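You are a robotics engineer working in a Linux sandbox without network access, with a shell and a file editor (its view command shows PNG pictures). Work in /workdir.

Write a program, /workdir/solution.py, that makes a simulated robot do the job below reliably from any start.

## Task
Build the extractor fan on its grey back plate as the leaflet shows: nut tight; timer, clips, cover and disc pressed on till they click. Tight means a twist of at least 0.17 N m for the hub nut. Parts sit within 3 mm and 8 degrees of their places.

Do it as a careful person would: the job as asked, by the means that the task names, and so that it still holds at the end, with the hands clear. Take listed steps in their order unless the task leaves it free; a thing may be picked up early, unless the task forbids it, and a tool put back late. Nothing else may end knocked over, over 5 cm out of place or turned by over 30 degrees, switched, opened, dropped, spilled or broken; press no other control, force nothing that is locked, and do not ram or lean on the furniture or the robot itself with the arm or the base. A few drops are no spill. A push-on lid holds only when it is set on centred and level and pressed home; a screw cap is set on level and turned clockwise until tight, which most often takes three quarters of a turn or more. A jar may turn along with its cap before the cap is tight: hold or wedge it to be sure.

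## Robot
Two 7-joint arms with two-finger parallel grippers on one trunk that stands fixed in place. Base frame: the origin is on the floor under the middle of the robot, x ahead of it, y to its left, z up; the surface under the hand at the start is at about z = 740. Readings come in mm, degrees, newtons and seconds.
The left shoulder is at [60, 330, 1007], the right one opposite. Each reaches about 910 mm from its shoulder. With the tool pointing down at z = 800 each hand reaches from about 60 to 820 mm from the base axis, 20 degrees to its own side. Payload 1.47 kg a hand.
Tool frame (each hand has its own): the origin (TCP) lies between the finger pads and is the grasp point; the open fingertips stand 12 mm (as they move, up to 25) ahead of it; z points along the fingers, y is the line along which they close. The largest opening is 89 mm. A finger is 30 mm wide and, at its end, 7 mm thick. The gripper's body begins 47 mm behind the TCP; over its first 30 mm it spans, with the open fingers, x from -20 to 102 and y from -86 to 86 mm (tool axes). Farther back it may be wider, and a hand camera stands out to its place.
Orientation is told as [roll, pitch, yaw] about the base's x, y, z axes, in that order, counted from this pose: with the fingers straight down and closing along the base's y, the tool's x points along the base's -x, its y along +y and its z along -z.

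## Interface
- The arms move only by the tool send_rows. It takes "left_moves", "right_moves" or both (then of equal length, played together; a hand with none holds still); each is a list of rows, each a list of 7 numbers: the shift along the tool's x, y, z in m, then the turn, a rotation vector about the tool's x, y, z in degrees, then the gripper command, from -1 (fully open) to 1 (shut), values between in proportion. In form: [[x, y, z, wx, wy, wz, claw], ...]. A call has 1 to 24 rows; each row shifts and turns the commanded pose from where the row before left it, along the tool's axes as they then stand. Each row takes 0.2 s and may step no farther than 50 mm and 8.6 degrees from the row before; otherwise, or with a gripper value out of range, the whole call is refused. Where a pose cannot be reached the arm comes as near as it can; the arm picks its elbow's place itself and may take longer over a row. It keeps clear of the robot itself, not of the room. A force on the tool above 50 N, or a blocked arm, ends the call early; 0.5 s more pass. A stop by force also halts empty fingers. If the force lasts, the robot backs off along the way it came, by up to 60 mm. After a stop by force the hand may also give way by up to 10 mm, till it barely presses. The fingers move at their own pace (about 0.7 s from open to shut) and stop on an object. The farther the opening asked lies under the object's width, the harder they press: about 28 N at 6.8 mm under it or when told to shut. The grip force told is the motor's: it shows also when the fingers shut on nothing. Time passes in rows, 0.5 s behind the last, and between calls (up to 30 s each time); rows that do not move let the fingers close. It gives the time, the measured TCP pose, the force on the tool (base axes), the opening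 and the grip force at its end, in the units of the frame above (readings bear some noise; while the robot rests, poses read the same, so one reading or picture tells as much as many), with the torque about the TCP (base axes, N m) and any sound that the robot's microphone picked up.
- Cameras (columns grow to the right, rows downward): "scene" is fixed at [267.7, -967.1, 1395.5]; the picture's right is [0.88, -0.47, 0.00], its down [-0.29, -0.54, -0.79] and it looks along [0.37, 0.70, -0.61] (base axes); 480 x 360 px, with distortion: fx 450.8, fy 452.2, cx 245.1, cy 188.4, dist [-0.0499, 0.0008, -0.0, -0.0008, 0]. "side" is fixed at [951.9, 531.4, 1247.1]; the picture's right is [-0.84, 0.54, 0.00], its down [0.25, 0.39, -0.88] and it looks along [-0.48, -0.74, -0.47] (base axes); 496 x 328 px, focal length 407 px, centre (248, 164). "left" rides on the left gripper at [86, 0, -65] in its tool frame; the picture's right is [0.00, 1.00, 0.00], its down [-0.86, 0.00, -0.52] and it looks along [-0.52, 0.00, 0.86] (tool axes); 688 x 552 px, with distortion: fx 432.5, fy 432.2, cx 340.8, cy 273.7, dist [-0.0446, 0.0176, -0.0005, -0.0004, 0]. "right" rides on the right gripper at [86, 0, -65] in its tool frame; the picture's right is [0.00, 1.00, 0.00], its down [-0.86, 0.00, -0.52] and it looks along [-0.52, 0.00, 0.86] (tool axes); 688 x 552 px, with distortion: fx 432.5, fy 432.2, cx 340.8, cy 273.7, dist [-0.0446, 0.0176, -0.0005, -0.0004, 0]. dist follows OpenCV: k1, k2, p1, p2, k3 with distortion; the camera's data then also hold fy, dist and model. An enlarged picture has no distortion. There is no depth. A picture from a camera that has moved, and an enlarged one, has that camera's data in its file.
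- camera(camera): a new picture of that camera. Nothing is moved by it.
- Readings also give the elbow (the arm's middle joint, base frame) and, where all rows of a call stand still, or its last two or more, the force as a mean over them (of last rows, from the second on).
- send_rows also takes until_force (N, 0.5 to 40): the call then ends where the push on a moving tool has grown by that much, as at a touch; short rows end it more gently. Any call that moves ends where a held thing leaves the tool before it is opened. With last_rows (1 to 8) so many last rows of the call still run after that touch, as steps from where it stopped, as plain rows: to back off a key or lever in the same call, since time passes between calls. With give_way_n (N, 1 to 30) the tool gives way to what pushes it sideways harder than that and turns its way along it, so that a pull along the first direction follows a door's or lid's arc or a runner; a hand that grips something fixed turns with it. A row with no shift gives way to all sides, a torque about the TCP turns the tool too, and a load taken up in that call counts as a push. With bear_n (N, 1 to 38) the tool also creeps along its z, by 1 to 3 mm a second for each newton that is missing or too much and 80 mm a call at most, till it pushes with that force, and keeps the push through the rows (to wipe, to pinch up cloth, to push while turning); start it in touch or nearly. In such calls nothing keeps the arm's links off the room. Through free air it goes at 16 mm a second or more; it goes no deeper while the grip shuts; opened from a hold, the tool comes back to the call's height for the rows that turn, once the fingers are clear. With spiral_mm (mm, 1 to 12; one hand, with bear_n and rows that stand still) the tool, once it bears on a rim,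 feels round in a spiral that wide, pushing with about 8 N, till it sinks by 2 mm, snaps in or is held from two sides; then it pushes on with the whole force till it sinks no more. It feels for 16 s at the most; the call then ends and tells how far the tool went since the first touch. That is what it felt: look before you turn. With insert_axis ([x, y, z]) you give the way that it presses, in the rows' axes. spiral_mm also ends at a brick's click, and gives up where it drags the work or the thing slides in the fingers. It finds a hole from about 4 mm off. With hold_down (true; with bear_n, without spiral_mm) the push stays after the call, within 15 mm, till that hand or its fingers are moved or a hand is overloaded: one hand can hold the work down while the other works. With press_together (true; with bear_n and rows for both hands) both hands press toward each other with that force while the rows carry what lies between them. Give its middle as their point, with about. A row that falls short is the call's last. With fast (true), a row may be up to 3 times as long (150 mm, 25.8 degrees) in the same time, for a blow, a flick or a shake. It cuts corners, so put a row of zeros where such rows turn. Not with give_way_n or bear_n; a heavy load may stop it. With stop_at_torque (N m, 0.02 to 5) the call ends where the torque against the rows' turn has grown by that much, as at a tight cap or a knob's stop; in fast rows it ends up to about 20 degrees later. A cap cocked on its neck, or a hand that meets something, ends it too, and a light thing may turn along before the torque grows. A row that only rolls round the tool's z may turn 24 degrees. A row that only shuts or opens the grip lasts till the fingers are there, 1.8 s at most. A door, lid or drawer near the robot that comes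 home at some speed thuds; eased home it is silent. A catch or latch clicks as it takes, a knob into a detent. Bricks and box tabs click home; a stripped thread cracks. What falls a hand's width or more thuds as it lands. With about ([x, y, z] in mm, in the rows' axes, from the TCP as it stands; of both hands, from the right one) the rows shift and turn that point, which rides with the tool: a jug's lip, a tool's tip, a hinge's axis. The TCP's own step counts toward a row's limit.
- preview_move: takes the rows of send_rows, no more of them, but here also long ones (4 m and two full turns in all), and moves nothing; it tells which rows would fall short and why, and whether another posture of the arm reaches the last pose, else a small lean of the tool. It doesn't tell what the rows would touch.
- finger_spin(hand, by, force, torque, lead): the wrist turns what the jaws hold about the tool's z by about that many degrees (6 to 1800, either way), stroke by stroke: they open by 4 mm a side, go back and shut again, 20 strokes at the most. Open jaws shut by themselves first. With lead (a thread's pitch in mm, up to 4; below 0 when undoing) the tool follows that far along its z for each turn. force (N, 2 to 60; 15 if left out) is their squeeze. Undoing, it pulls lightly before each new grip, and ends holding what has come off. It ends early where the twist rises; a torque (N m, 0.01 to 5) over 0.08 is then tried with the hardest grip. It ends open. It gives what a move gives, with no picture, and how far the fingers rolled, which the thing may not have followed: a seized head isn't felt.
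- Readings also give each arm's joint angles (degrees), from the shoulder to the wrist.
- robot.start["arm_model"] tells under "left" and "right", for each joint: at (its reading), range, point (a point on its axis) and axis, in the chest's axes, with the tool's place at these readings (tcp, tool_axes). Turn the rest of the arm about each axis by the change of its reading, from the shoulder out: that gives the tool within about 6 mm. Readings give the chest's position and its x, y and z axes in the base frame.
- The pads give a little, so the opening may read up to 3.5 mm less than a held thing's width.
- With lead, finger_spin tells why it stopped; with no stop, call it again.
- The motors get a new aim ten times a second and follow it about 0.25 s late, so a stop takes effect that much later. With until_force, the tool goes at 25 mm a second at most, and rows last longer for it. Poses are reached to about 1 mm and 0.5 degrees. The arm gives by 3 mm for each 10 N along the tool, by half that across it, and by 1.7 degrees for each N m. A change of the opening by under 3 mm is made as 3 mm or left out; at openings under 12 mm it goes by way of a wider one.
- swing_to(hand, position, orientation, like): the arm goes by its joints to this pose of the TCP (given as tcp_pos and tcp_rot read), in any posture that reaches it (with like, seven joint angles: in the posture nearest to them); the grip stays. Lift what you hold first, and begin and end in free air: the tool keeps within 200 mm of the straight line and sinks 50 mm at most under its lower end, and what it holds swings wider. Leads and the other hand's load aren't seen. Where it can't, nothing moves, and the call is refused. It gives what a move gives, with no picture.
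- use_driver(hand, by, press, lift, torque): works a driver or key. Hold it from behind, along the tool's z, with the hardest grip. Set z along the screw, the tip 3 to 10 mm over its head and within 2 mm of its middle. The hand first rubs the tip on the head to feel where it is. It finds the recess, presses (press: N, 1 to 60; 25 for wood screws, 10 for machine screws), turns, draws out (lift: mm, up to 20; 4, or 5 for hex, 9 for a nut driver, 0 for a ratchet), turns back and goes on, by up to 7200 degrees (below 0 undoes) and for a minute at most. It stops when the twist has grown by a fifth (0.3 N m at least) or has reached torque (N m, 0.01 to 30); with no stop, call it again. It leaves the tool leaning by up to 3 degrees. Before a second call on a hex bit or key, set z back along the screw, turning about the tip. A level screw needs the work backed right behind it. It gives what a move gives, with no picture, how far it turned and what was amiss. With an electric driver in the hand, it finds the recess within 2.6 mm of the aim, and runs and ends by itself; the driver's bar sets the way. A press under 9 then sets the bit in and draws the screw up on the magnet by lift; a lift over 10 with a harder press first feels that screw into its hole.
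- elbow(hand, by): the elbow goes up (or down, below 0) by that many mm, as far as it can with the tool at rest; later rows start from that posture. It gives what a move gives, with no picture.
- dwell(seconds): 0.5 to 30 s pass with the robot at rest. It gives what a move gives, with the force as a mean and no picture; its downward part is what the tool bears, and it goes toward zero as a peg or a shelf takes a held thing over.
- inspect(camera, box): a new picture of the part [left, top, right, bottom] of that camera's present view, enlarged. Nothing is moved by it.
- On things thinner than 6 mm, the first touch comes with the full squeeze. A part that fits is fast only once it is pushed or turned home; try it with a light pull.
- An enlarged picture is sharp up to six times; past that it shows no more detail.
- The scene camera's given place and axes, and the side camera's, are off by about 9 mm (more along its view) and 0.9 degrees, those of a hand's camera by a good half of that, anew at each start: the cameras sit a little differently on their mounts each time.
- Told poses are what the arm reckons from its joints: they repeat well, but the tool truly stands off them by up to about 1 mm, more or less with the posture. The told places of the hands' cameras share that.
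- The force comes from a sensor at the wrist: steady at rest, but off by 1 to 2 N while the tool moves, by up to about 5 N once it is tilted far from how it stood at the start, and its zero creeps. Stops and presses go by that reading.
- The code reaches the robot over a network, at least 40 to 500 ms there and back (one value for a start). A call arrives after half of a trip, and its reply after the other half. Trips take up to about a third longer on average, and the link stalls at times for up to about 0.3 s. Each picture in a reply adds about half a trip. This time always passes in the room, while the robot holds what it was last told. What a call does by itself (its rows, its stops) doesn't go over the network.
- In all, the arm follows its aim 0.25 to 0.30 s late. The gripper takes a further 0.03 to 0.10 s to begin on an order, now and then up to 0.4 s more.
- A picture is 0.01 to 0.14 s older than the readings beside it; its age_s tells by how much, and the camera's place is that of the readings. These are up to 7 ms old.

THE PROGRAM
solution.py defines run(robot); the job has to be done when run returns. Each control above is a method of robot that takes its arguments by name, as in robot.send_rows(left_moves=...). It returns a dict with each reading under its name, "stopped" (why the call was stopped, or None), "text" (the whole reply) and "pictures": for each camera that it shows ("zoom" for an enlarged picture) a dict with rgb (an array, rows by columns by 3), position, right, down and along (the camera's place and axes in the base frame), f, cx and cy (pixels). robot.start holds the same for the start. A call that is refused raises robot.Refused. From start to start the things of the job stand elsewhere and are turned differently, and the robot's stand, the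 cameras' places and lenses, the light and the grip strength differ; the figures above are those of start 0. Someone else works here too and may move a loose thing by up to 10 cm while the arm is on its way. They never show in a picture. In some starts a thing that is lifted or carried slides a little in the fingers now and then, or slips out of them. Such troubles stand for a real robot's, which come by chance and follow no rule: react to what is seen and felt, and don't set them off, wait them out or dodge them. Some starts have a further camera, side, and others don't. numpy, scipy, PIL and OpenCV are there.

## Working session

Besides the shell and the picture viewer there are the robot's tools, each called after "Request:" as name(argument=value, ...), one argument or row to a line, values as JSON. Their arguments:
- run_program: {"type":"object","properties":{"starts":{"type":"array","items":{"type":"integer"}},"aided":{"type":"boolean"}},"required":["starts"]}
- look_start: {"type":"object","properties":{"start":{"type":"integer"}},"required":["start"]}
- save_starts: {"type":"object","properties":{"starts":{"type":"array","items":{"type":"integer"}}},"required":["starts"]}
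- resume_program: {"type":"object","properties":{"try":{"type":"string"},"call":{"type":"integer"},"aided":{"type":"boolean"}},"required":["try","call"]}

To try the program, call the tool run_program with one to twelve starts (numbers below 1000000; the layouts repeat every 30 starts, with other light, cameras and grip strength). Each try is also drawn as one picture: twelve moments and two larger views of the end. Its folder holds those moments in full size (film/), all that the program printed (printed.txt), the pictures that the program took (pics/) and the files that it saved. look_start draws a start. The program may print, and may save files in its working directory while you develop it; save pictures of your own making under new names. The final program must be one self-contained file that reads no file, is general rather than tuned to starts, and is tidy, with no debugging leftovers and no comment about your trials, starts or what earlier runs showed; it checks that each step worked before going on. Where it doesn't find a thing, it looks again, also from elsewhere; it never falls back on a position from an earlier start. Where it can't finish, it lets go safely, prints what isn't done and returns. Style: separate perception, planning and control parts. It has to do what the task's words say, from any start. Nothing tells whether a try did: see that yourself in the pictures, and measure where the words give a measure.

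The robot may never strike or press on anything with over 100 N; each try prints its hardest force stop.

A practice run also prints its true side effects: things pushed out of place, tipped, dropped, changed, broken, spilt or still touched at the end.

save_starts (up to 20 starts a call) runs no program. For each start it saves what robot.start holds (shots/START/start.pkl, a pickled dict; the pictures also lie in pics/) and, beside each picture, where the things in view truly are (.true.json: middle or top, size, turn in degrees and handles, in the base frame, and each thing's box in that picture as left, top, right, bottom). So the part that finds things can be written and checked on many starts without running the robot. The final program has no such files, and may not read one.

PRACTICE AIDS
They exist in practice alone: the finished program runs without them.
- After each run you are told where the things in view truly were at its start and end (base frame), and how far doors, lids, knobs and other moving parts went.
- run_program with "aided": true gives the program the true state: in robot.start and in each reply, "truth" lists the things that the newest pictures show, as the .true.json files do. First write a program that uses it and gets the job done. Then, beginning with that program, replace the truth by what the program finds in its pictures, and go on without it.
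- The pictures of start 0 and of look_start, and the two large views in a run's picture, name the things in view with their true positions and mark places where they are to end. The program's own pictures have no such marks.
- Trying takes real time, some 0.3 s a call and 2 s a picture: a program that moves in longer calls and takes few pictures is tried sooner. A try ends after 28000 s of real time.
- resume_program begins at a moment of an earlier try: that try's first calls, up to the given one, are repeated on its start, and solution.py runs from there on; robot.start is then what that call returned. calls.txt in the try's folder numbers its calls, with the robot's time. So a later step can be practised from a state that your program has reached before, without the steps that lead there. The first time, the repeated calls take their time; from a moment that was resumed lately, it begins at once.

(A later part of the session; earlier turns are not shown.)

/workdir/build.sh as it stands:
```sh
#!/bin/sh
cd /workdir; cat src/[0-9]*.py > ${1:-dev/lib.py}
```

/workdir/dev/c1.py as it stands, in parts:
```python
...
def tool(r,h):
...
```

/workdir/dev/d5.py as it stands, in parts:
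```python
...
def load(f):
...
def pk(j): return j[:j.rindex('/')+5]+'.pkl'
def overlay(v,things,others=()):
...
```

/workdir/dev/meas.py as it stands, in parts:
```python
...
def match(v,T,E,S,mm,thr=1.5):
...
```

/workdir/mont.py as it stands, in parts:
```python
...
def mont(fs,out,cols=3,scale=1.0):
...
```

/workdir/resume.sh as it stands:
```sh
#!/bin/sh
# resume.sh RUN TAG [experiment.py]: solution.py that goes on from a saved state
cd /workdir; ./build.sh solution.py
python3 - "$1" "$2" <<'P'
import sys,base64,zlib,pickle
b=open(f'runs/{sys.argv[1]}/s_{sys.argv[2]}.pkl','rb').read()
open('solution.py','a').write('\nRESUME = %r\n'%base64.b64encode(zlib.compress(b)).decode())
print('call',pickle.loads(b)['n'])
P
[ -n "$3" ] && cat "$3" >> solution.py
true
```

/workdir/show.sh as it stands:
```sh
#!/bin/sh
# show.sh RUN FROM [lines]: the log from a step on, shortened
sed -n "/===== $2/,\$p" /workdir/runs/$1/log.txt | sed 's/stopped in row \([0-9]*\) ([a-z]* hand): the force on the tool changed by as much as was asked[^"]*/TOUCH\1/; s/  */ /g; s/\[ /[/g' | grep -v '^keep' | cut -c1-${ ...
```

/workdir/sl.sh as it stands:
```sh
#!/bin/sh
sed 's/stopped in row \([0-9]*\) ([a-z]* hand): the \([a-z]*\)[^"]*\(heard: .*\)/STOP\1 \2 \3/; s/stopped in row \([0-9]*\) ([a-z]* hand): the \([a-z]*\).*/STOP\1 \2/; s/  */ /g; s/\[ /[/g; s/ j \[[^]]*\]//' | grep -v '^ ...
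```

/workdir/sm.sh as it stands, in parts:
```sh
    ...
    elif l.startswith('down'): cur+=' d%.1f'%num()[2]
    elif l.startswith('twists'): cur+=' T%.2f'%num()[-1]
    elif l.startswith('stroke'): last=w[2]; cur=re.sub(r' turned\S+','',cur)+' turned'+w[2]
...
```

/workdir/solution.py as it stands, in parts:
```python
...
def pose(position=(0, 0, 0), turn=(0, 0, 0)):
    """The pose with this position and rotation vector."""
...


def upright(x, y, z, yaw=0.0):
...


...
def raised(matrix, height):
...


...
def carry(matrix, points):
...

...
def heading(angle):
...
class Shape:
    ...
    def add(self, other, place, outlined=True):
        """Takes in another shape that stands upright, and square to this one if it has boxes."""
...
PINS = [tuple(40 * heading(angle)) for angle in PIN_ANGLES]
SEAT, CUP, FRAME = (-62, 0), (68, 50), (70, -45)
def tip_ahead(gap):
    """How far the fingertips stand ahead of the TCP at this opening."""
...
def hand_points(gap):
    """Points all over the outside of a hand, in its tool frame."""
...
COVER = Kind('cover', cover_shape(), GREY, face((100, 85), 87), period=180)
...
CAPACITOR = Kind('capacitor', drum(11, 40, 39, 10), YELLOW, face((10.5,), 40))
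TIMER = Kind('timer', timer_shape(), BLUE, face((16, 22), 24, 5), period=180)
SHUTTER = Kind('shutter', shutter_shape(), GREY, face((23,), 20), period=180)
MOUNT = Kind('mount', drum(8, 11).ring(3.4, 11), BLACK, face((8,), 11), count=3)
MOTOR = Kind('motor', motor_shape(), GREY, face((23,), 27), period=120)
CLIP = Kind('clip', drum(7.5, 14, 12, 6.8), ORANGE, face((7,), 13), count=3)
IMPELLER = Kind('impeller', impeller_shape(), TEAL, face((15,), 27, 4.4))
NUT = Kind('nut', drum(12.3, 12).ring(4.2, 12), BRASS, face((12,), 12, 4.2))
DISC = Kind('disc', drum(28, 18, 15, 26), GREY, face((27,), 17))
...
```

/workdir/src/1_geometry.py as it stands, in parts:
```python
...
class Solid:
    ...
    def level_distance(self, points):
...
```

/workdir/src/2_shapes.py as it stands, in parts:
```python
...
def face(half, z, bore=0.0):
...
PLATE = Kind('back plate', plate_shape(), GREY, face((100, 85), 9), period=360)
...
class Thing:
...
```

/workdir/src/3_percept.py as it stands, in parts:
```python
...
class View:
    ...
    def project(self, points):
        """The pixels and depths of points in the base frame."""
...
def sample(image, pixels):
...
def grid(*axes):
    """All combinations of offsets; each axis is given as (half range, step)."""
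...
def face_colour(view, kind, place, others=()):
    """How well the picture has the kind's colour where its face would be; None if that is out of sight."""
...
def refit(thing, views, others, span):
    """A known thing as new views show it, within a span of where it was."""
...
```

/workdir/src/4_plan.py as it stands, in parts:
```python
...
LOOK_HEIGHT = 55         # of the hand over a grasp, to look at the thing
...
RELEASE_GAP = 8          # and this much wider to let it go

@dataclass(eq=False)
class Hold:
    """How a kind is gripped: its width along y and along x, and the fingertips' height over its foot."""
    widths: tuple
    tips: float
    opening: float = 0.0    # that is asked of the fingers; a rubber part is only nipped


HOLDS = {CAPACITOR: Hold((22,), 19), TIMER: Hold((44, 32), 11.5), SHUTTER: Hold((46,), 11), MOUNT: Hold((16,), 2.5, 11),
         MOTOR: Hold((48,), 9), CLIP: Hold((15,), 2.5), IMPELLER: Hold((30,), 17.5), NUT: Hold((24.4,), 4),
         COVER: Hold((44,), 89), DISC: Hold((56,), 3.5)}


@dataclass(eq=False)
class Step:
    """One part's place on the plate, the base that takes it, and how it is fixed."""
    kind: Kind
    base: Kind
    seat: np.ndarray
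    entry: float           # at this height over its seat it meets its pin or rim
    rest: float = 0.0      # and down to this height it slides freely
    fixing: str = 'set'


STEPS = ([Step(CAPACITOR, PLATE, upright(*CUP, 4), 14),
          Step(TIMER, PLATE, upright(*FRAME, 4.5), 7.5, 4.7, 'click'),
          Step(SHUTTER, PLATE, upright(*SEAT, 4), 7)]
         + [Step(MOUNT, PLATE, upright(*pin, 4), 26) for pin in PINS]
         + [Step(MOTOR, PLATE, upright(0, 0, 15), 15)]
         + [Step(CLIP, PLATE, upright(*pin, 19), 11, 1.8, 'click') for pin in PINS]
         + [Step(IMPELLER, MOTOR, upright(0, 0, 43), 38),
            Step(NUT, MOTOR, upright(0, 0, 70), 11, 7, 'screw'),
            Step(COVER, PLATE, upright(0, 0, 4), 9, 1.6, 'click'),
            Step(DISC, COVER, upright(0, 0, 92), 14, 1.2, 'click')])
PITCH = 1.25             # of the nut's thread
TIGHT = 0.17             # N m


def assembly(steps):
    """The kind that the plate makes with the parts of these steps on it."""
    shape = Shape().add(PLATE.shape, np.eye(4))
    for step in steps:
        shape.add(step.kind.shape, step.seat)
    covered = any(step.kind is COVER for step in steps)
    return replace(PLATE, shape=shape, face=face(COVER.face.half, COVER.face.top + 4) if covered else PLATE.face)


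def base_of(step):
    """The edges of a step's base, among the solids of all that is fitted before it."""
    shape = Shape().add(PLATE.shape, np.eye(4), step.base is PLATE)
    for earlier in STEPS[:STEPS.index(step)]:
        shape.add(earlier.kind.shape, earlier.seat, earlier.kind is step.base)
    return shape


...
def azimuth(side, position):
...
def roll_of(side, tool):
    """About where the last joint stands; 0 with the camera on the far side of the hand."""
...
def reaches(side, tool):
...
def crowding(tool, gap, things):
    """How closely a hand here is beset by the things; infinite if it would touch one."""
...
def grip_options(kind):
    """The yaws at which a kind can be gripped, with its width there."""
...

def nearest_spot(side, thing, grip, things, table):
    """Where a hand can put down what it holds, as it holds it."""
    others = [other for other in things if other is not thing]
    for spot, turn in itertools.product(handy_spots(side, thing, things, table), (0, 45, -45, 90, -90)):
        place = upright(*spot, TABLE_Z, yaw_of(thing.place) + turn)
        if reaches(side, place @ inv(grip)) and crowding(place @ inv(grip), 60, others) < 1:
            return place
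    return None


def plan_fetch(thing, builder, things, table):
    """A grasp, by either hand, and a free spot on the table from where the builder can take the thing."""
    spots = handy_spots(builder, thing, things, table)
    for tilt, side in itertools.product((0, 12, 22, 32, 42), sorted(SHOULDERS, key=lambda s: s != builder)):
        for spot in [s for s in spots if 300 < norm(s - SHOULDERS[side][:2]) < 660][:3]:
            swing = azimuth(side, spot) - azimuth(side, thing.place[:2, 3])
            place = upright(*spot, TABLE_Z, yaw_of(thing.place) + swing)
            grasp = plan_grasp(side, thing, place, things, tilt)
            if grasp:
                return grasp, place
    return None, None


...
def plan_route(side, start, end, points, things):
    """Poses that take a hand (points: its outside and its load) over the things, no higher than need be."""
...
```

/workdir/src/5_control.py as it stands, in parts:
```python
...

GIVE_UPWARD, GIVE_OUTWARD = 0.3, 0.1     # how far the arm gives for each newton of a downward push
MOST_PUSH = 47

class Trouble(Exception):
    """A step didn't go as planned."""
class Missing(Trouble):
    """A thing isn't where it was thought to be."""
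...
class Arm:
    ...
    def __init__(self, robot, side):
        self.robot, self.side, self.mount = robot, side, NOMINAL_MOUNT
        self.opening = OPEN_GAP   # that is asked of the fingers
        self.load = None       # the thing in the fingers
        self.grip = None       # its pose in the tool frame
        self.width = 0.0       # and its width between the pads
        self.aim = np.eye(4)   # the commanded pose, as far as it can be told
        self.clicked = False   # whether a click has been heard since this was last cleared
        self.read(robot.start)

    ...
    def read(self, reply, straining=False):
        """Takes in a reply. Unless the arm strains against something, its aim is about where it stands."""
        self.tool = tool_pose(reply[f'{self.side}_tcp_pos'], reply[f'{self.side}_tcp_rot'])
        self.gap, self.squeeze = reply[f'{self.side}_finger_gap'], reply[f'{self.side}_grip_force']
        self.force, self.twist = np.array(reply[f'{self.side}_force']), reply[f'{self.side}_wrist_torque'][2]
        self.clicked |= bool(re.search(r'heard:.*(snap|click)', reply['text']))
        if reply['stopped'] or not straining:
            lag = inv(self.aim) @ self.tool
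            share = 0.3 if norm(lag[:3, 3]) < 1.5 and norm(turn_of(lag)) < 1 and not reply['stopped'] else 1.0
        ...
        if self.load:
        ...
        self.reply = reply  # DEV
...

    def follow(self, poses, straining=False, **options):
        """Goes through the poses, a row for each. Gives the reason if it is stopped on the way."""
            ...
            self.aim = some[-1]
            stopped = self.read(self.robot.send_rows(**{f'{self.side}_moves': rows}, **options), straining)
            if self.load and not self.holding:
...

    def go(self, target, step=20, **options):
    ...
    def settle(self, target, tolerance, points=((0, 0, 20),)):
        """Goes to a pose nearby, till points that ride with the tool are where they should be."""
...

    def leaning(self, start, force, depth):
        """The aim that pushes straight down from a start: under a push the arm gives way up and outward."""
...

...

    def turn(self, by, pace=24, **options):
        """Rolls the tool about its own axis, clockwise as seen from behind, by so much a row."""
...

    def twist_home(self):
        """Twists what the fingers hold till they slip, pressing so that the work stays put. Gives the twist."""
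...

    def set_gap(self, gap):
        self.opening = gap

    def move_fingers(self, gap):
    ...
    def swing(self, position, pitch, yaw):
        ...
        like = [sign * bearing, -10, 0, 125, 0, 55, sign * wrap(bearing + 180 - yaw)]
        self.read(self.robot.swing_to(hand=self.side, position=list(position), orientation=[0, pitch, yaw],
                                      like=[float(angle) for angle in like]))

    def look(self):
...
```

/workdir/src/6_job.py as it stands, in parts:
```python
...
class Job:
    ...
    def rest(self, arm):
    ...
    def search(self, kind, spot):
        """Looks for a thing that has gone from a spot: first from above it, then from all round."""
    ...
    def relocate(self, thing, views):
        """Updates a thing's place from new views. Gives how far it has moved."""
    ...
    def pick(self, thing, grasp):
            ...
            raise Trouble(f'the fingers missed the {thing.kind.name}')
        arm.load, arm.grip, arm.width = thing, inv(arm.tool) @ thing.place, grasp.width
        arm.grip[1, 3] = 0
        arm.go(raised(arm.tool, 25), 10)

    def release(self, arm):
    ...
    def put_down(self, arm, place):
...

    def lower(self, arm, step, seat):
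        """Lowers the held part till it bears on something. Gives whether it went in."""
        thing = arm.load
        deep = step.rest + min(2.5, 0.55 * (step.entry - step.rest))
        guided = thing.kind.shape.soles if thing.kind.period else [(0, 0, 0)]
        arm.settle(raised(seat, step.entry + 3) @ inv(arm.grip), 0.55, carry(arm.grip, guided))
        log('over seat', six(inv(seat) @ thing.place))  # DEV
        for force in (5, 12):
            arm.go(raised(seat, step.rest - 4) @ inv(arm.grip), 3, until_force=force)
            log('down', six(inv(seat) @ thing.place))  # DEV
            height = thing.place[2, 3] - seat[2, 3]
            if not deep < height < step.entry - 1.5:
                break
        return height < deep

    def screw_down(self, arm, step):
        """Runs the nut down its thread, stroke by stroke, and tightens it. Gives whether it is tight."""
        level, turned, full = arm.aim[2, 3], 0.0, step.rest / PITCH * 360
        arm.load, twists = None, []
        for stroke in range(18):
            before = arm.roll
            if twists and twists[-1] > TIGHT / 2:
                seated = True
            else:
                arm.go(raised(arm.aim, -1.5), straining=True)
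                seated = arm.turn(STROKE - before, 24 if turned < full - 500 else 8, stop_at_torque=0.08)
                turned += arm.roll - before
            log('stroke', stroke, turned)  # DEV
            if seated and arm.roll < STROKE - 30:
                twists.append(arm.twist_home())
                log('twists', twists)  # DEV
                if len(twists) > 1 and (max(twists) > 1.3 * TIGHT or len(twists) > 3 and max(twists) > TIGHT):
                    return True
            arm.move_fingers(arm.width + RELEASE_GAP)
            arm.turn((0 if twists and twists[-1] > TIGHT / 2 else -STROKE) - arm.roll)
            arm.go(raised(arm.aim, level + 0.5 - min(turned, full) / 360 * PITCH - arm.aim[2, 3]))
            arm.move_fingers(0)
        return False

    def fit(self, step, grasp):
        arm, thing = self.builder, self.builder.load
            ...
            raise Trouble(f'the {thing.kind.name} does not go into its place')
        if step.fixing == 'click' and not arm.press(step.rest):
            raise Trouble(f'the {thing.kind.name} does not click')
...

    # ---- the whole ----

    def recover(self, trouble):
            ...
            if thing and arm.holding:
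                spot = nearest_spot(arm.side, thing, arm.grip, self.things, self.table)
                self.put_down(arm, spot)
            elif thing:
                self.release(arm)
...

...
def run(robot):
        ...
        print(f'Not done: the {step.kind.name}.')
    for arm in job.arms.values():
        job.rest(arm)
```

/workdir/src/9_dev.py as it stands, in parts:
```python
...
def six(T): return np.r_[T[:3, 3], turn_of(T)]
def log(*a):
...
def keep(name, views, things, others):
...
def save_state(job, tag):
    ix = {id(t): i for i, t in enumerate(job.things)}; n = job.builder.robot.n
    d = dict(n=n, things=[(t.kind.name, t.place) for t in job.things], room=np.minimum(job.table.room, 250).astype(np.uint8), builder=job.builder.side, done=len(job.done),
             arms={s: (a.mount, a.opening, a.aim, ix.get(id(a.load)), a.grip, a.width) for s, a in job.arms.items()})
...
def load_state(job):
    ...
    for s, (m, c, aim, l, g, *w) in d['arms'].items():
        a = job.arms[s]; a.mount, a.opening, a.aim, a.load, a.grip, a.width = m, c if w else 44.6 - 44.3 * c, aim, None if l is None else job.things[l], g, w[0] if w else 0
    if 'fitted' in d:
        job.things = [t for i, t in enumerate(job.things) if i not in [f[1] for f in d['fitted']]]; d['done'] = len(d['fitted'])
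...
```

```bash
cd /workdir && ./build.sh && cat > dev/d9.py <<'E'
from d5 import *
import re
for run in ('024_start6','024_start3','024_start0'):
    lines=open(f'../runs/{run}/log.txt').read().split('\n'); last=None; n=0
    for l in lines:
        m=re.match(r'keep (\d+) refit',l)
        if m: last=int(m.group(1))
        m=re.match(r'state (\d+) ',l)
        if m and int(m.group(1))>n:
            n=int(m.group(1)); V,T,O=load(f'../runs/{run}/k{last:03d}.pkl'); P=T[0].place
            if T[0].kind is not PLATE: continue
            out=[]
            for k in (n-1,n):
                if k>=len(STEPS): continue
                st=STEPS[k]; seat=P@st.seat
                s=refit(Thing(st.kind,seat),V,[Thing(assembly(STEPS[:k]),P)],1)
                out.append(f'{st.kind.name:10s} {s.score:.2f} {six(inv(seat)@s.place)[[0,1,2,5]]} col {face_colour(V[0],st.kind,seat,[Thing(assembly(STEPS[:k]),P)])}')
            print(run[4:],' | absent: '.join(out))
E
cd dev && python3 d9.py | sed 's/\(col [0-9]\.[0-9][0-9]\)[0-9e-]*/\1/g'
```

```text
start6 capacitor  0.71 [-0.02  0.06  0.07  0.  ] col 0.97 | absent: timer      0.00 [-0.59  0.61  0.   -2.15] col None
start6 timer      0.61 [-0.05 -0.41 -0.88 -0.41] col 0.33 | absent: shutter    0.00 [ 0.   -0.    0.   -8.59] col None
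start6 shutter    0.89 [-0.08  0.01 -0.13  0.27] col 0.79 | absent: mount      0.00 [ 1.29  0.42  0.03 -0.  ] col 0.00
start6 mount      0.89 [-0.47 -0.27 -0.17  0.  ] col 0.93 | absent: mount      0.03 [-0.75 -1.24  0.01  0.  ] col 0.14
start6 mount      0.86 [-0.27 -0.05 -0.13  0.  ] col 0.85 | absent: mount      0.00 [0. 0. 0. 0.] col None
start6 mount      0.87 [-0.51 -0.19 -0.11 -0.  ] col 0.87 | absent: motor      0.14 [-0.83  0.27  0.05 -0.41] col 0.82
start6 motor      0.63 [ 0.    0.28  0.02 -0.03] col 0.94 | absent: clip       0.38 [-0.94  0.05 -0.06  0.  ] col None
start6 clip       0.66 [-0.15 -0.01  0.    0.  ] col 0.77 | absent: clip       0.00 [-1.21 -0.81 -0.03  0.  ] col 6.77
start6 clip       0.70 [-0.09  0.42  0.22  0.  ] col 0.91 | absent: clip       0.00 [0. 0. 0. 0.] col None
start6 clip       0.69 [-0.14  0.2  -0.1   0.  ] col 0.79 | absent: impeller   0.00 [-0.34 -0.56 -0.05  0.  ] col 2.45
start6 impeller   0.86 [-0.19  0.68 -0.05  0.  ] col 0.48 | absent: nut        0.00 [ 0.87 -0.65  0.06  0.  ] col 4.21
start6 nut        0.79 [ 0.04 -0.13 -0.26  0.  ] col 0.59 | absent: cover      0.06 [ 0.62  0.23  0.06 -1.29] col 0.17
start6 cover      0.65 [-0.    0.01  0.03 -0.  ] col 0.76 | absent: disc       0.28 [ 0.51 -1.42  0.04  0.  ] col 0.93
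start3 capacitor  0.72 [ 0.08  0.12  0.26 -0.  ] col 0.92 | absent: timer      0.00 [-0.32  0.28 -0.02  8.47] col 1.23
start3 timer      0.83 [-0.14 -0.06  0.26 -0.17] col 0.82 | absent: shutter    0.16 [ 0.13 -0.39  0.08  4.42] col 0.66
start3 shutter    0.87 [ 0.01  0.05 -0.16 -0.36] col 0.87 | absent: mount      0.00 [0. 0. 0. 0.] col None
start3 mount      0.81 [-0.59  0.35 -0.21 -0.  ] col 0.83 | absent: mount      0.00 [ 0.69  0.49  0.   -0.  ] col None
start3 mount      0.86 [-0.34  0.06 -0.14 -0.  ] col 0.83 | absent: mount      0.01 [-0.03  0.76 -0.06 -0.  ] col 0.02
start3 mount      0.84 [-0.26 -0.19 -0.16  0.  ] col 0.86 | absent: motor      0.14 [ 0.73 -0.83 -0.04  0.11] col 0.77
start3 motor      0.74 [-0.28 -0.01 -0.08 -0.3 ] col 0.96 | absent: clip       0.00 [ 1.14 -1.05 -0.02  0.  ] col 0.00
start0 capacitor  0.72 [ 0.25  0.42 -0.09 -0.  ] col 0.59 | absent: timer      0.00 [ 1.91  0.92 -0.05 -0.35] col 5.51
start0 timer      0.81 [ 0.04  0.19 -0.18  0.03] col 0.72 | absent: shutter    0.13 [ 0.67 -0.57  0.04  8.4 ] col 0.77
start0 shutter    0.85 [-0.18 -0.07 -0.27 -0.65] col 0.89 | absent: mount      0.04 [ 0.19  0.52 -0.    0.  ] col None
```

```bash
cd /workdir && cp -r src src_024 && python3 - <<'E'
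import re
def sub(f,a,b,c=1):
    s=open(f).read(); assert a in s,(f,a); open(f,'w').write(s.replace(a,b,c))
P='src/4_plan.py'
s=open(P).read()
a=s.index('@dataclass(eq=False)\nclass Hold'); b=s.index('PITCH = 1.25')
s=s[:a]+'''@dataclass(eq=False)
class Hold:
    """How the fingers go about a kind of part."""
    widths: tuple           # at which it can be gripped: along its y, then along its x
    tips: float             # the fingertips' height over its foot in the grip
    top: float              # the height at which the fingertips push on it from above
    straddle: float = 0.0   # and their gap for that, to leave out what stands up in its middle
    opening: float = 0.0    # that is asked of the fingers in the grip; a rubber part is only nipped


HOLDS = {CAPACITOR: Hold((22,), 19, 40), TIMER: Hold((44, 32), 11.5, 23.5, 14), SHUTTER: Hold((46,), 11, 20, 36),
         MOUNT: Hold((16,), 2.5, 11, 9, 11), MOTOR: Hold((48,), 9, 28, 16), CLIP: Hold((15,), 2.5, 14),
         IMPELLER: Hold((30,), 17.5, 27, 14), NUT: Hold((24.4,), 4, 12, 12), COVER: Hold((44,), 89, 102),
         DISC: Hold((56,), 3.5, 18)}


@dataclass(eq=False)
class Step:
    """One part's place on the plate, the base that takes it, and how it is fixed."""
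    kind: Kind
    base: Kind
    seat: np.ndarray
    entry: float           # at this height over its seat it meets its pin or rim
    caught: float          # below this height it is surely on that pin or within that rim
    rest: float = 0.0      # and down to this height it slides freely
    fixing: str = 'set'


STEPS = ([Step(CAPACITOR, PLATE, upright(*CUP, 4), 14, 9),
          Step(TIMER, PLATE, upright(*FRAME, 4.5), 7.5, 6, 4.7, 'click'),
          Step(SHUTTER, PLATE, upright(*SEAT, 4), 7, 4)]
         + [Step(MOUNT, PLATE, upright(*pin, 4), 26, 24.3, 0, 'slide') for pin in PINS]
         + [Step(MOTOR, PLATE, upright(0, 0, 15), 15, 9)]
         + [Step(CLIP, PLATE, upright(*pin, 19), 11, 6, 1.8, 'click') for pin in PINS]
         + [Step(IMPELLER, MOTOR, upright(0, 0, 43), 38, 28),
            Step(NUT, MOTOR, upright(0, 0, 70), 11, 9, 7, 'screw'),
            Step(COVER, PLATE, upright(0, 0, 4), 9, 5, 1.6, 'click'),
            Step(DISC, COVER, upright(0, 0, 92), 14, 8, 1.2, 'click')])
'''+s[b:]
a=s.index('def nearest_spot'); b=s.index('def plan_fetch')
s=s[:a]+'''def plan_push(side, kind, seat, things):
    """The pose in which the fingertips rest on a part that is on its seat."""
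    gap = HOLDS[kind].straddle
    tools = [seat @ upright(0, 0, HOLDS[kind].top + tip_ahead(gap), yaw) @ pose(turn=(180, 0, 0))
             for yaw, _ in grip_options(kind)]
    return min(tools, key=lambda tool: (not reaches(side, tool), crowding(tool, gap, things) + abs(roll_of(side, tool)) / 150))


'''+s[b:]
open(P,'w').write(s)

C='src/5_control.py'
sub(C,"GIVE_UPWARD, GIVE_OUTWARD = 0.3, 0.1     # how far the arm gives for each newton of a downward push\n",
"GIVE_UPWARD, GIVE_OUTWARD = 0.45, 0.15   # how far the arm gives for each newton of a downward push\nGIVE_SIDEWAYS = 0.15                     # and for each newton from the side\n")
sub(C,"""        self.clicked |= bool(re.search(r'heard:.*(snap|click)', reply['text']))
""","""        for sound in re.findall(r'snap|click|pop', reply['text'].partition('heard:')[2]):
            self.clicked = sound != 'pop'
""")
sub(C,"""        self.clicked = False   # whether a click has been heard since this was last cleared
""","""        self.origin = None     # where it was taken from
        self.clicked = False   # whether something has clicked home, and has not popped out again
""")
sub(C,"""    def follow(self""","""    def call(self, control, **arguments):
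        try:
            return getattr(self.robot, control)(**arguments)
        except self.robot.Refused as refusal:
            raise Trouble(f'the robot refused a move: {refusal}') from refusal

    def follow(self""")
sub(C,"self.robot.send_rows(**{f'{self.side}_moves': rows}, **options)","self.call('send_rows', **{f'{self.side}_moves': rows}, **options)")
s=open(C).read()
a=s.index('    def leaning(self'); b=s.index('    def turn(self')
s=s[:a]+'''    def lean(self, force, drift=(0, 0), rows=1):
        """Pushes straight down by this much more. Under a push the arm gives way upward and outward."""
        level = np.add(drift, GIVE_OUTWARD * force * heading(azimuth(self.side, self.tool[:3, 3])))
        return self.follow([pose((*-level, -GIVE_UPWARD * force)) @ self.aim] * rows, straining=True)

    def press(self, most, travel):
        """Pushes down harder and harder till it clicks, or up to a force, or over a way."""
        start, idle = self.tool[:3, 3], self.force
        for _ in range(14):
            moved, force = self.tool[:3, 3] - start, self.force - idle
            if self.clicked or norm(force) > most - 1.5 or -moved[2] > travel:
                return
            if self.lean(min(8, most - norm(force)), 0.7 * (moved - GIVE_SIDEWAYS * force)[:2], 3):
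                return

'''+s[b:]
a=s.index('    def twist_home(self'); b=s.index('    def set_gap')
s=s[:a]+'''    def twist_home(self, enough):
        """Twists what the fingers hold, pressing so that the work stays put. Gives the greatest twist."""
        self.lean(8)
        twists = []
        while len(twists) < 5 and max(twists, default=0) < enough:
            self.turn(5, straining=True)
            twists.append(self.twist)
        return max(twists)

'''+s[b:]
s=s.replace("""self.robot.swing_to(hand=self.side, position=list(position), orientation=[0, pitch, yaw],
                                      like=""","""self.call('swing_to', hand=self.side, position=list(position), orientation=[0, pitch, yaw],
                            like=""")
open(C,'w').write(s)

J='src/6_job.py'
sub(J,"""        arm.load, arm.grip, arm.width = thing, inv(arm.tool) @ thing.place, grasp.width
""","""        arm.load, arm.grip, arm.width, arm.origin = thing, inv(arm.tool) @ thing.place, grasp.width, thing.place
""")
s=open(J).read()
a=s.index('    def lower(self'); b=s.index('    def screw_down')
s=s[:a]+'''    def lower(self, arm, step, seat):
        """Lowers the held part till it bears on something. Gives whether it went in."""
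        thing = arm.load
        guided = thing.kind.shape.soles if thing.kind.period else [(0, 0, 0)]
        arm.settle(raised(seat, step.entry + 3) @ inv(arm.grip), 0.55, carry(arm.grip, guided))
        log('over seat', six(inv(seat) @ thing.place))  # DEV
        for force in (5,) if step.fixing == 'slide' else (5, 13):
            arm.go(raised(seat, step.rest - 4) @ inv(arm.grip), 3, until_force=force)
            log('down', six(inv(seat) @ thing.place))  # DEV
            height = thing.place[2, 3] - seat[2, 3]
            if height < min(step.caught, step.rest + 2):
                break
        return height < step.caught

    def slide_down(self, arm, seat):
        """Squeezed rubber grips its pin, so the fingers only guide it down."""
        arm.load = None
        arm.move_fingers(arm.width - 1)
        arm.go(seat @ inv(arm.grip), 4, until_force=6)

    def push_home(self, step, most):
        """Pushes on a part with the fingertips. Gives how high they found it to stand over its seat."""
        arm, target = self.builder, plan_push(self.builder.side, step.kind, self.work.place @ step.seat, [self.work])
        arm.set_gap(HOLDS[step.kind].straddle)
        arm.follow(plan_route(arm.side, arm.tool, raised(target, step.entry + 6), hand_points(20), []))
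        arm.settle(raised(target, step.entry + 4), 1.0)
        if arm.go(raised(target, -5), 3, until_force=4):
            arm.press(most, step.entry + 3)
        height = arm.tool[2, 3] - target[2, 3]
        log('pushed', height, arm.clicked)  # DEV
        arm.set_gap(arm.width + RELEASE_GAP)
        arm.go(raised(target, LOOK_HEIGHT), 15)
        return height

    def seated(self, step):
        """Whether a picture shows the part on its seat."""
        view = self.builder.look()
        self.relocate(self.work, [view])
        seat = self.work.place @ step.seat
        seen = refit(Thing(step.kind, seat), [view], [self.work], 1)
        log('seated', six(inv(seat) @ seen.place), seen.score)  # DEV
        keep('seated', [view], [seen], [self.work])  # DEV
        return seen.score > 0.45 and norm(seen.place[:3, 3] - seat[:3, 3]) < 2

'''+s[b:]
s=s.replace("twists.append(arm.twist_home())","twists.append(arm.twist_home(1.7 * TIGHT))")
a=s.index("        if step.fixing == 'click' and not arm.press"); b=s.index('    # ---- the whole')
s=s[:a]+'''        if step.fixing == 'slide':
            self.slide_down(arm, seat)
        tight = step.fixing != 'screw' or self.screw_down(arm, step)
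        self.release(arm)
        for _ in range(3):
            if step.fixing != 'click' or arm.clicked or self.push_home(step, MOST_PUSH) < -3:
                break
        if not tight or step.fixing == 'click' and not arm.clicked:
            raise Trouble(f'the {thing.kind.name} does not get fast')
        if not self.seated(step) and abs(self.push_home(step, 8)) > 2:
            raise Missing(thing)
        self.things.remove(thing)
        self.done.append(step)
        self.work.kind = assembly(self.done)

'''+s[b:]
s=s.replace("""                spot = nearest_spot(arm.side, thing, arm.grip, self.things, self.table)
                self.put_down(arm, spot)
""","""                self.put_down(arm, arm.origin)
""")
s=s.replace("""    for arm in job.arms.values():
        job.rest(arm)
""","""    for arm in job.arms.values():
        try:
            arm.load = None
            job.rest(arm)
        except Trouble: pass
""")
open(J,'w').write(s)
D='src/9_dev.py'
sub(D,"a.width = m, c if w","a.width = m, c if w")
sub(D,"    if 'fitted' in d:","    for a in job.arms.values(): a.origin = d.get('origin', {}).get(a.side)\n    if 'fitted' in d:")
sub(D,"d = dict(n=n,","d = dict(n=n, origin={s: a.origin for s, a in job.arms.items()},")
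E
sed -i "s/    elif l.startswith('twists')/    elif l.startswith('pushed'): cur+=' p%.1f'%num()[0]\n    elif l.startswith('seated'): cur+='' if num()[6]>.55 else ' seated%.2f'%num()[6]\n    elif l.startswith('twists')/" sm.sh
./resume.sh 024_start10 1_55; python3 -c "import ast;ast.parse(open('solution.py').read())"
```

```text
call 55
```

```bash
cd /workdir && python3 - <<'E'
def sub(f,a,b,c=1):
    s=open(f).read(); assert a in s,(f,a); open(f,'w').write(s.replace(a,b,c))
P='src/4_plan.py'; J='src/6_job.py'
s=open(P).read()
a=s.index('def plan_push'); b=s.index('def plan_fetch')
s=s[:a]+'''def plan_push(side, step, plate):
    """The pose in which the fingertips rest on a part that is on its seat, with the plate at this pose."""
    hold, around = HOLDS[step.kind], [Thing(assembly(steps_before(step)), plate)]
    tools = [plate @ step.seat @ upright(0, 0, hold.top + tip_ahead(hold.straddle), yaw) @ pose(turn=(180, 0, 0))
             for yaw, _ in grip_options(step.kind)]
    return min(tools, key=lambda tool: (not reaches(side, tool),
                                        crowding(tool, hold.straddle, around) + abs(roll_of(side, tool)) / 150))


'''+s[b:]
s=s.replace("for earlier in STEPS[:STEPS.index(step)]:","for earlier in steps_before(step):")
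s=s.replace("def assembly(steps):","def steps_before(step):\n    return STEPS[:STEPS.index(step)]\n\n\ndef assembly(steps):")
open(P,'w').write(s)
sub(J,"plan_push(self.builder.side, step.kind, self.work.place @ step.seat, [self.work])","plan_push(self.builder.side, step, self.work.place)")
sub(J,"seen = refit(Thing(step.kind, seat), [view], [self.work], 1)","seen = refit(Thing(step.kind, seat), [view], [Thing(assembly(steps_before(step)), self.work.place)], 1)")
sub(J,"keep('seated', [view], [seen], [self.work])","keep('seated', [view], [seen], [])")
sub(J,"""        if not self.seated(step) and abs(self.push_home(step, 8)) > 2:
            raise Missing(thing)
        self.things.remove(thing)
        self.done.append(step)
        self.work.kind = assembly(self.done)
""","""        self.things.remove(thing)
        self.note(self.done + [step])
        if not self.seated(step) and abs(self.push_home(step, 8)) > 2:
            self.note(steps_before(step))
            self.things.append(thing)
            raise Missing(thing)

    def note(self, done):
        self.done, self.work.kind = done, assembly(done)
""")
E
./resume.sh 024_start10 1_55; python3 -c "import ast;ast.parse(open('solution.py').read())"
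```

```text
call 55
```

Request:
resume_program(
  try="024_start10",
  call=55,
)

```text
start 10: the program ran to its end; ended at 658 s after 341 calls; force stops 0; side effects: none; picture: runs/025_start10/film.png
truly, at the start (base frame, mm): fan back plate middle [368.0, -175.0, 755.0], turned 179.0 degrees; motor mount middle [440.0, -368.0, 745.0], turned 31.0 degrees; motor mount middle [696.0, 26.0, 745.0], turned -52.0 degrees; motor mount middle [308.0, 88.0, 745.0], turned 88.0 degrees; fan motor middle [462.0, 61.0, 773.0], turned 124.0 degrees; impeller middle [681.0, 179.0, 753.0], turned -101.0 degrees; draught shutter middle [530.0, 231.0, 750.0], turned -164.0 degrees; capacitor middle [573.0, -101.0, 760.0], turned 144.0 degrees; push clip middle [399.0, -20.0, 747.0], turned 78.0 degrees; push clip middle [627.0, -31.0, 747.0], turned 175.0 degrees; push clip middle [378.0, 107.0, 747.0], turned 62.0 degrees; hub nut middle [553.0, -20.0, 746.0], turned 145.0 degrees; timer module middle [540.0, 161.0, 752.0], turned 52.0 degrees; grille cover middle [596.0, -282.0, 791.0], turned 7.0 degrees; trim disc middle [345.0, -405.0, 749.0], turned -180.0 degrees
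truly, at the end (base frame, mm): fan back plate middle [362.0, -172.0, 755.0], turned 177.0 degrees; motor mount middle [322.0, -171.0, 749.0], turned 166.0 degrees; motor mount middle [384.0, -139.0, 749.0], turned -52.0 degrees; motor mount middle [381.0, -208.0, 749.0], turned 70.0 degrees; fan motor middle [368.0, -164.0, 788.0], turned 57.0 degrees; impeller middle [361.0, -172.0, 796.0], turned -151.0 degrees; draught shutter middle [425.0, -175.0, 754.0], turned 177.0 degrees; capacitor middle [292.0, -219.0, 764.0], turned 140.0 degrees; push clip middle [322.0, -170.0, 766.0], turned 16.0 degrees; push clip middle [384.0, -139.0, 766.0], turned -174.0 degrees; push clip middle [380.0, -208.0, 766.0], turned -61.0 degrees; hub nut middle [553.0, -20.0, 746.0], turned 145.0 degrees; timer module middle [295.0, -124.0, 756.0], turned 177.0 degrees; grille cover middle [596.0, -282.0, 791.0], turned 7.0 degrees; trim disc middle [345.0, -405.0, 749.0], turned -180.0 degrees
Stopped: the nut is not where it was.
Not done: the nut.
Not done: the cover.
Not done: the disc.
```

```bash
cd /workdir; ./sm.sh 025; ./show.sh 025_start10 timer 34 | ./sl.sh 150 | tail -24; ./show.sh 025_start10 mount 32 | ./sl.sh 150 | tail -16; ./show.sh 025_start10 nut 14 | ./sl.sh 150
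```

```text
## /workdir/runs/025_start10 Stopped: the nut is not where it was. Not done: the nut. Not done: the cover. 
 | timer: d6.7 d5.6 snap@14 p-0.4 | shutt: fetch-left-t0 d-0.2 | mount: d22.2 | mount: d22.5 | mount: fetch-left-t0 d-0.5 | motor: d14.0 d0.1 | clip: d1.6 snap@30 p-1.1 | clip: d2.1 snap@21 p-1.1 | clip: d1.4 snap@25 p-1.9 | impel: fetch-left-t0 refit-impe0.24 !!the impeller is not where it was!! | impel: refit-impe0.41 d35.5 d-0.1 seated0.07 p-0.4 | nut: refit-nut0.00 !!the nut is not where it was!! | nut: refit-nut0.00 !!the nut is not where it was!! | nut: refit-nut0.00 !!the nut is not where it was!! | nut: refit-nut0.00 !!the nut is not where it was!! | nut: refit-nut0.00 !!the nut is not where it was!! | nut: refit-nut0.00 !!the nut is not where it was!!
 . 116.0 r [538.7 161.2 802.1] [0.1 -0.4 141.8] F [0. -0.1 -0.8] T 0.0 g 32.0 28.1
 . 121.6 r [300.3 -128.6 859.3] [0.1 -0.7 -91. ] F [-0.1 -0.1 -0.3] T -0.01 g 32.0 27.9
 . 122.8 r [300.3 -129.1 806.5] [0.1 -0.4 -91.1] F [0. 0.1 -0.1] T 0.0 g 32.0 27.9
 . 123.8 r [300.4 -129. 807. ] [0.1 -0.4 -91.1] F [0. 0. -0.3] T 0.0 g 32.0 27.8
held timer [-0.34 0.05 -0.08 0.26 0.16 0.21] 0.87
refit back plate [0.24 0.18 -0.19 0. 0. 0.03] 0.61
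guide [0.01 0. 0. 0. 0. -0. ] 0.62
state overtimer 68
 . 125.5 r [300. -128.2 792.2] [0.3 -0.6 -90.8] F [0.1 0. -0.2] T 0.01 g 32.0 28.0
over seat [0.04 -0.04 10.86 0.04 -0.06 0.04]
 . 126.8 r [300.8 -128.3 788. ] [0.2 -0.6 -90.8] F [0.1 0. -0.1] T 0.01 g 32.0 27.7 TOUCH4
down [-0.7 0.05 6.66 0.04 -0.16 0.04]
 . 128.3 r [300.7 -127.5 786.9] [0.2 -0.6 -90.8] F [-0.4 -0.8 1.4] T -0.01 g 32.0 28.0 TOUCH3
down [-0.59 -0.75 5.56 0.04 -0.16 0.04]
 . 129.5 r [300.5 -128.7 787.1] [0.2 -0.6 -90.8] F [0. 0.1 -0.1] T 0.0 g 40.0 0.0
 . 130.9 r [300. -129.7 842.5] [0.3 -0.5 -90.8] F [0.1 0.1 -0.2] T 0.0 g 40.0 0.2
 . 134.6 r [299.6 -128.2 807.3] [-0.1 0. 179.2] F [0. 0.3 -0.1] T 0.0 g 14.1 0.1
 . 135.6 r [299.9 -128.3 805.2] [-0.1 0. 179.2] F [-0.2 0.1 -0.2] T 0.0 g 14.1 0.1
 . 137.0 r [299.9 -128.6 799.6] [-0.1 0. 179.2] F [0.1 0.3 0.9] T -0.01 g 14.1 0.1 TOUCH4
 . 138.2 r [299.8 -128.5 799.4] [-0.2 0.2 179.2] F [-1. -1.6 9.3] T -0.01 g 14.1 0.2
 . 139.3 r [299.8 -128.6 798.6] [-0.3 0.2 179.2] F [-2.6 -1.5 15.2] T 0.02 g 14.1 0.7
 . 140.5 r [299.8 -129.1 797.4] [-0.6 0.5 179.3] F [-2.3 -0.8 19.5] T 0.02 g 14.1 0.2
 . 142.3 r [299.6 -129. 793.1] [-0.7 0.5 179.3] F [-0.1 1.6 14. ] T 0.0 g 13.6 0.1 heard: snap
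pushed -0.41 True
state overmount 129
 . 217.4 r [330. -172.5 801.6] [0.4 0.1 -76.1] F [-0.1 0.2 0.1] T 0.0 g 13.1 9.6
over seat [-0.31 0.04 29.4 -0.02 -0.04 -0.03]
 . 218.8 r [329.9 -172.4 794.4] [0.4 0.1 -76.1] F [0.2 0.3 -0.1] T 0.0 g 13.1 9.6 TOUCH4
down [-0.17 0.04 22.2 -0.02 -0.04 -0.03]
 . 220.3 r [330.1 -172.3 794.4] [0.4 0.1 -76.1] F [0.1 0.2 -0.2] T 0.0 g 14.7 0.2
 . 222.1 r [330.5 -172.1 779.5] [0.4 0.1 -76.1] F [-0.1 0. 1. ] T 0.0 g 14.7 0.0 TOUCH6
 . 223.3 r [330.5 -172.1 779.5] [0.4 0.1 -76.1] F [0. 0.2 -0.1] T 0.01 g 23.7 0.1
 . 224.7 r [330.2 -172.3 834.5] [0.5 0.1 -76.1] F [-0.1 0.3 0. ] T 0.01 g 23.7 0.0
 . 225.7 r [330.1 -172.3 834.2] [0.4 0.1 -76.1] F [-0.1 0. 0. ] T 0.0 g 23.7 0.1
refit back plate [-0.06 -0.5 0.21 0. 0. -0.04] 0.59
seated [-0.03 -0.13 -0.12 0. 0. -0. ] 0.91
===== mount
state 4 137
grasp mount 1.81 [-0. -0. 27.73 -166.3 -68.88 -0. ] 165
 . 231.3 r [307.6 87.3 822.2] [0.1 -0.2 -134.7] F [0. 0. -0.3] T 0.02 g 27.5 0.1
===== nut
state 11 346
grasp nut 0.91 [0. -0. 29.1 -173.87 -46.59 -0. ] 180
 . 549.4 r [554.3 -21.8 825.7] [-0.2 0.1 -150.4] F [-0.5 -0.3 0.4] T -0.01 g 38.1 0.1
 . 550.4 r [554. -21.7 825.4] [-0.2 0.1 -150.4] F [-0.3 -0.3 0.2] T -0.01 g 38.1 0.1
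refit nut [-0.09 0.44 -0.74 0. 0. 0. ] 0.0
TROUBLE the nut is not where it was
 . 555.3 r [301.7 -440.5 1060.6] [0.1 0.1 -180. ] F [0. -0.4 0. ] T -0.01 g 38.1 0.0
 . 559.4 l [515.8 4. 1010.4] [-0.1 31.1 144.3] F [-0.1 0. 0.1] T 0.0 g 88.8 0.0
 . 560.4 l [515.8 4.4 1010.7] [0. 31.2 144.4] F [-0.1 -0.1 0.2] T 0.0 g 88.8 0.1
===== nut
state 11 354
grasp nut 0.91 [0. -0. 29.1 -173.87 -46.59 -0. ] 180
 . 565.2 l [299.3 400.3 1059.9] [0. -0.1 179.9] F [0.1 -0.2 0.1] T -0.01 g 88.8 0.0
```

```bash
cd /workdir && ls runs/025_start10/*.jpg | tail -24 | tr '\n' ' ' | sed 's/runs.025_start10.//g'; cat > dev/d10.py <<'E'
from d5 import *
ims=[]
for j in sys.argv[1:]:
    V,T,O=load(pk(j)); t=T[0]; v=V[0]; kind=t.kind
    spots = grid(*[(kind.size, kind.size / 5)] * 2) + kind.face.at
    spots = spots[(kind.face.level_distance(spots) < -1) & (norm(spots - kind.face.at, axis=1) >= kind.face.bore)]
    px=v.project(carry(t.place, np.c_[spots, np.full(len(spots), kind.face.top)]))[0]
    ti=sample(v.tints,px[:,None])[:,0]
    red, green, blue = np.moveaxis(2 * np.log(v.tone / 16), 2, 0); raw=np.dstack([red - green, blue - green, green])
    print(j[-26:],np.percentile(ti,[10,50,90],axis=0).T.round(2).tolist(),'wood',(raw-v.tints)[0,0],'rgb',np.median(sample(v.rgb,px[:,None])[:,0],axis=0))
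    ims.append(overlay(v,T,O))
mont(ims,'../pics/m.png',3,.65)
E
cd dev; python3 d10.py $(ls ../runs/025_start10/*impeller.jpg ../runs/025_start10/*refit_nut.jpg | head -7)
```

```text
k043_refit_clip.jpg k044_held_clip.jpg k045_refit_plate.jpg k046_refit_plate.jpg k047_seated_clip.jpg k048_refit_impeller.jpg k049_refit_impeller.jpg k050_search_impeller.jpg k051_refit_impeller.jpg k052_held_impeller.jpg k053_refit_plate.jpg k054_refit_plate.jpg k055_seated_impeller.jpg k056_refit_nut.jpg k057_search_nut.jpg k058_refit_nut.jpg k059_search_nut.jpg k060_refit_nut.jpg k061_search_nut.jpg k062_refit_nut.jpg k063_search_nut.jpg k064_refit_nut.jpg k065_search_nut.jpg k066_refit_nut.jpg 10/k048_refit_impeller.jpg [[-0.79, -0.71, -0.61], [0.29, 0.3, 0.31], [0.16, 0.21, 0.29]] wood [ 0.25 -0.42  4.72] rgb [ 84.5 135.5 118.5]
10/k049_refit_impeller.jpg [[-0.53, -0.47, -0.43], [0.31, 0.31, 0.32], [0.27, 0.34, 0.39]] wood [ 0.24 -0.37  4.88] rgb [142.5 180.5 170.5]
0/k050_search_impeller.jpg [[-0.99, -0.97, -0.95], [0.32, 0.32, 0.32], [0.13, 0.15, 0.16]] wood [ 0.26 -0.45  4.78] rgb [ 64.  135.  117.5]
10/k051_refit_impeller.jpg [[-0.55, -0.48, -0.44], [0.31, 0.32, 0.32], [0.26, 0.32, 0.38]] wood [ 0.24 -0.37  4.85] rgb [131.5 171.  162. ]
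t10/k052_held_impeller.jpg [[-0.61, -0.52, -0.48], [0.29, 0.3, 0.31], [-0.34, -0.12, 0.01]] wood [ 0.23 -0.36  4.92] rgb [ 87. 118. 110.]
0/k055_seated_impeller.jpg [[-0.45, -0.43, -0.37], [0.3, 0.31, 0.32], [0.18, 0.32, 0.34]] wood [ 0.23 -0.36  4.92] rgb [150. 186. 177.]
start10/k056_refit_nut.jpg [[-0.25, -0.24, -0.24], [0.34, 0.38, 0.39], [0.68, 0.69, 0.69]] wood [ 0.24 -0.37  4.82] rgb [242. 242. 244.]
```

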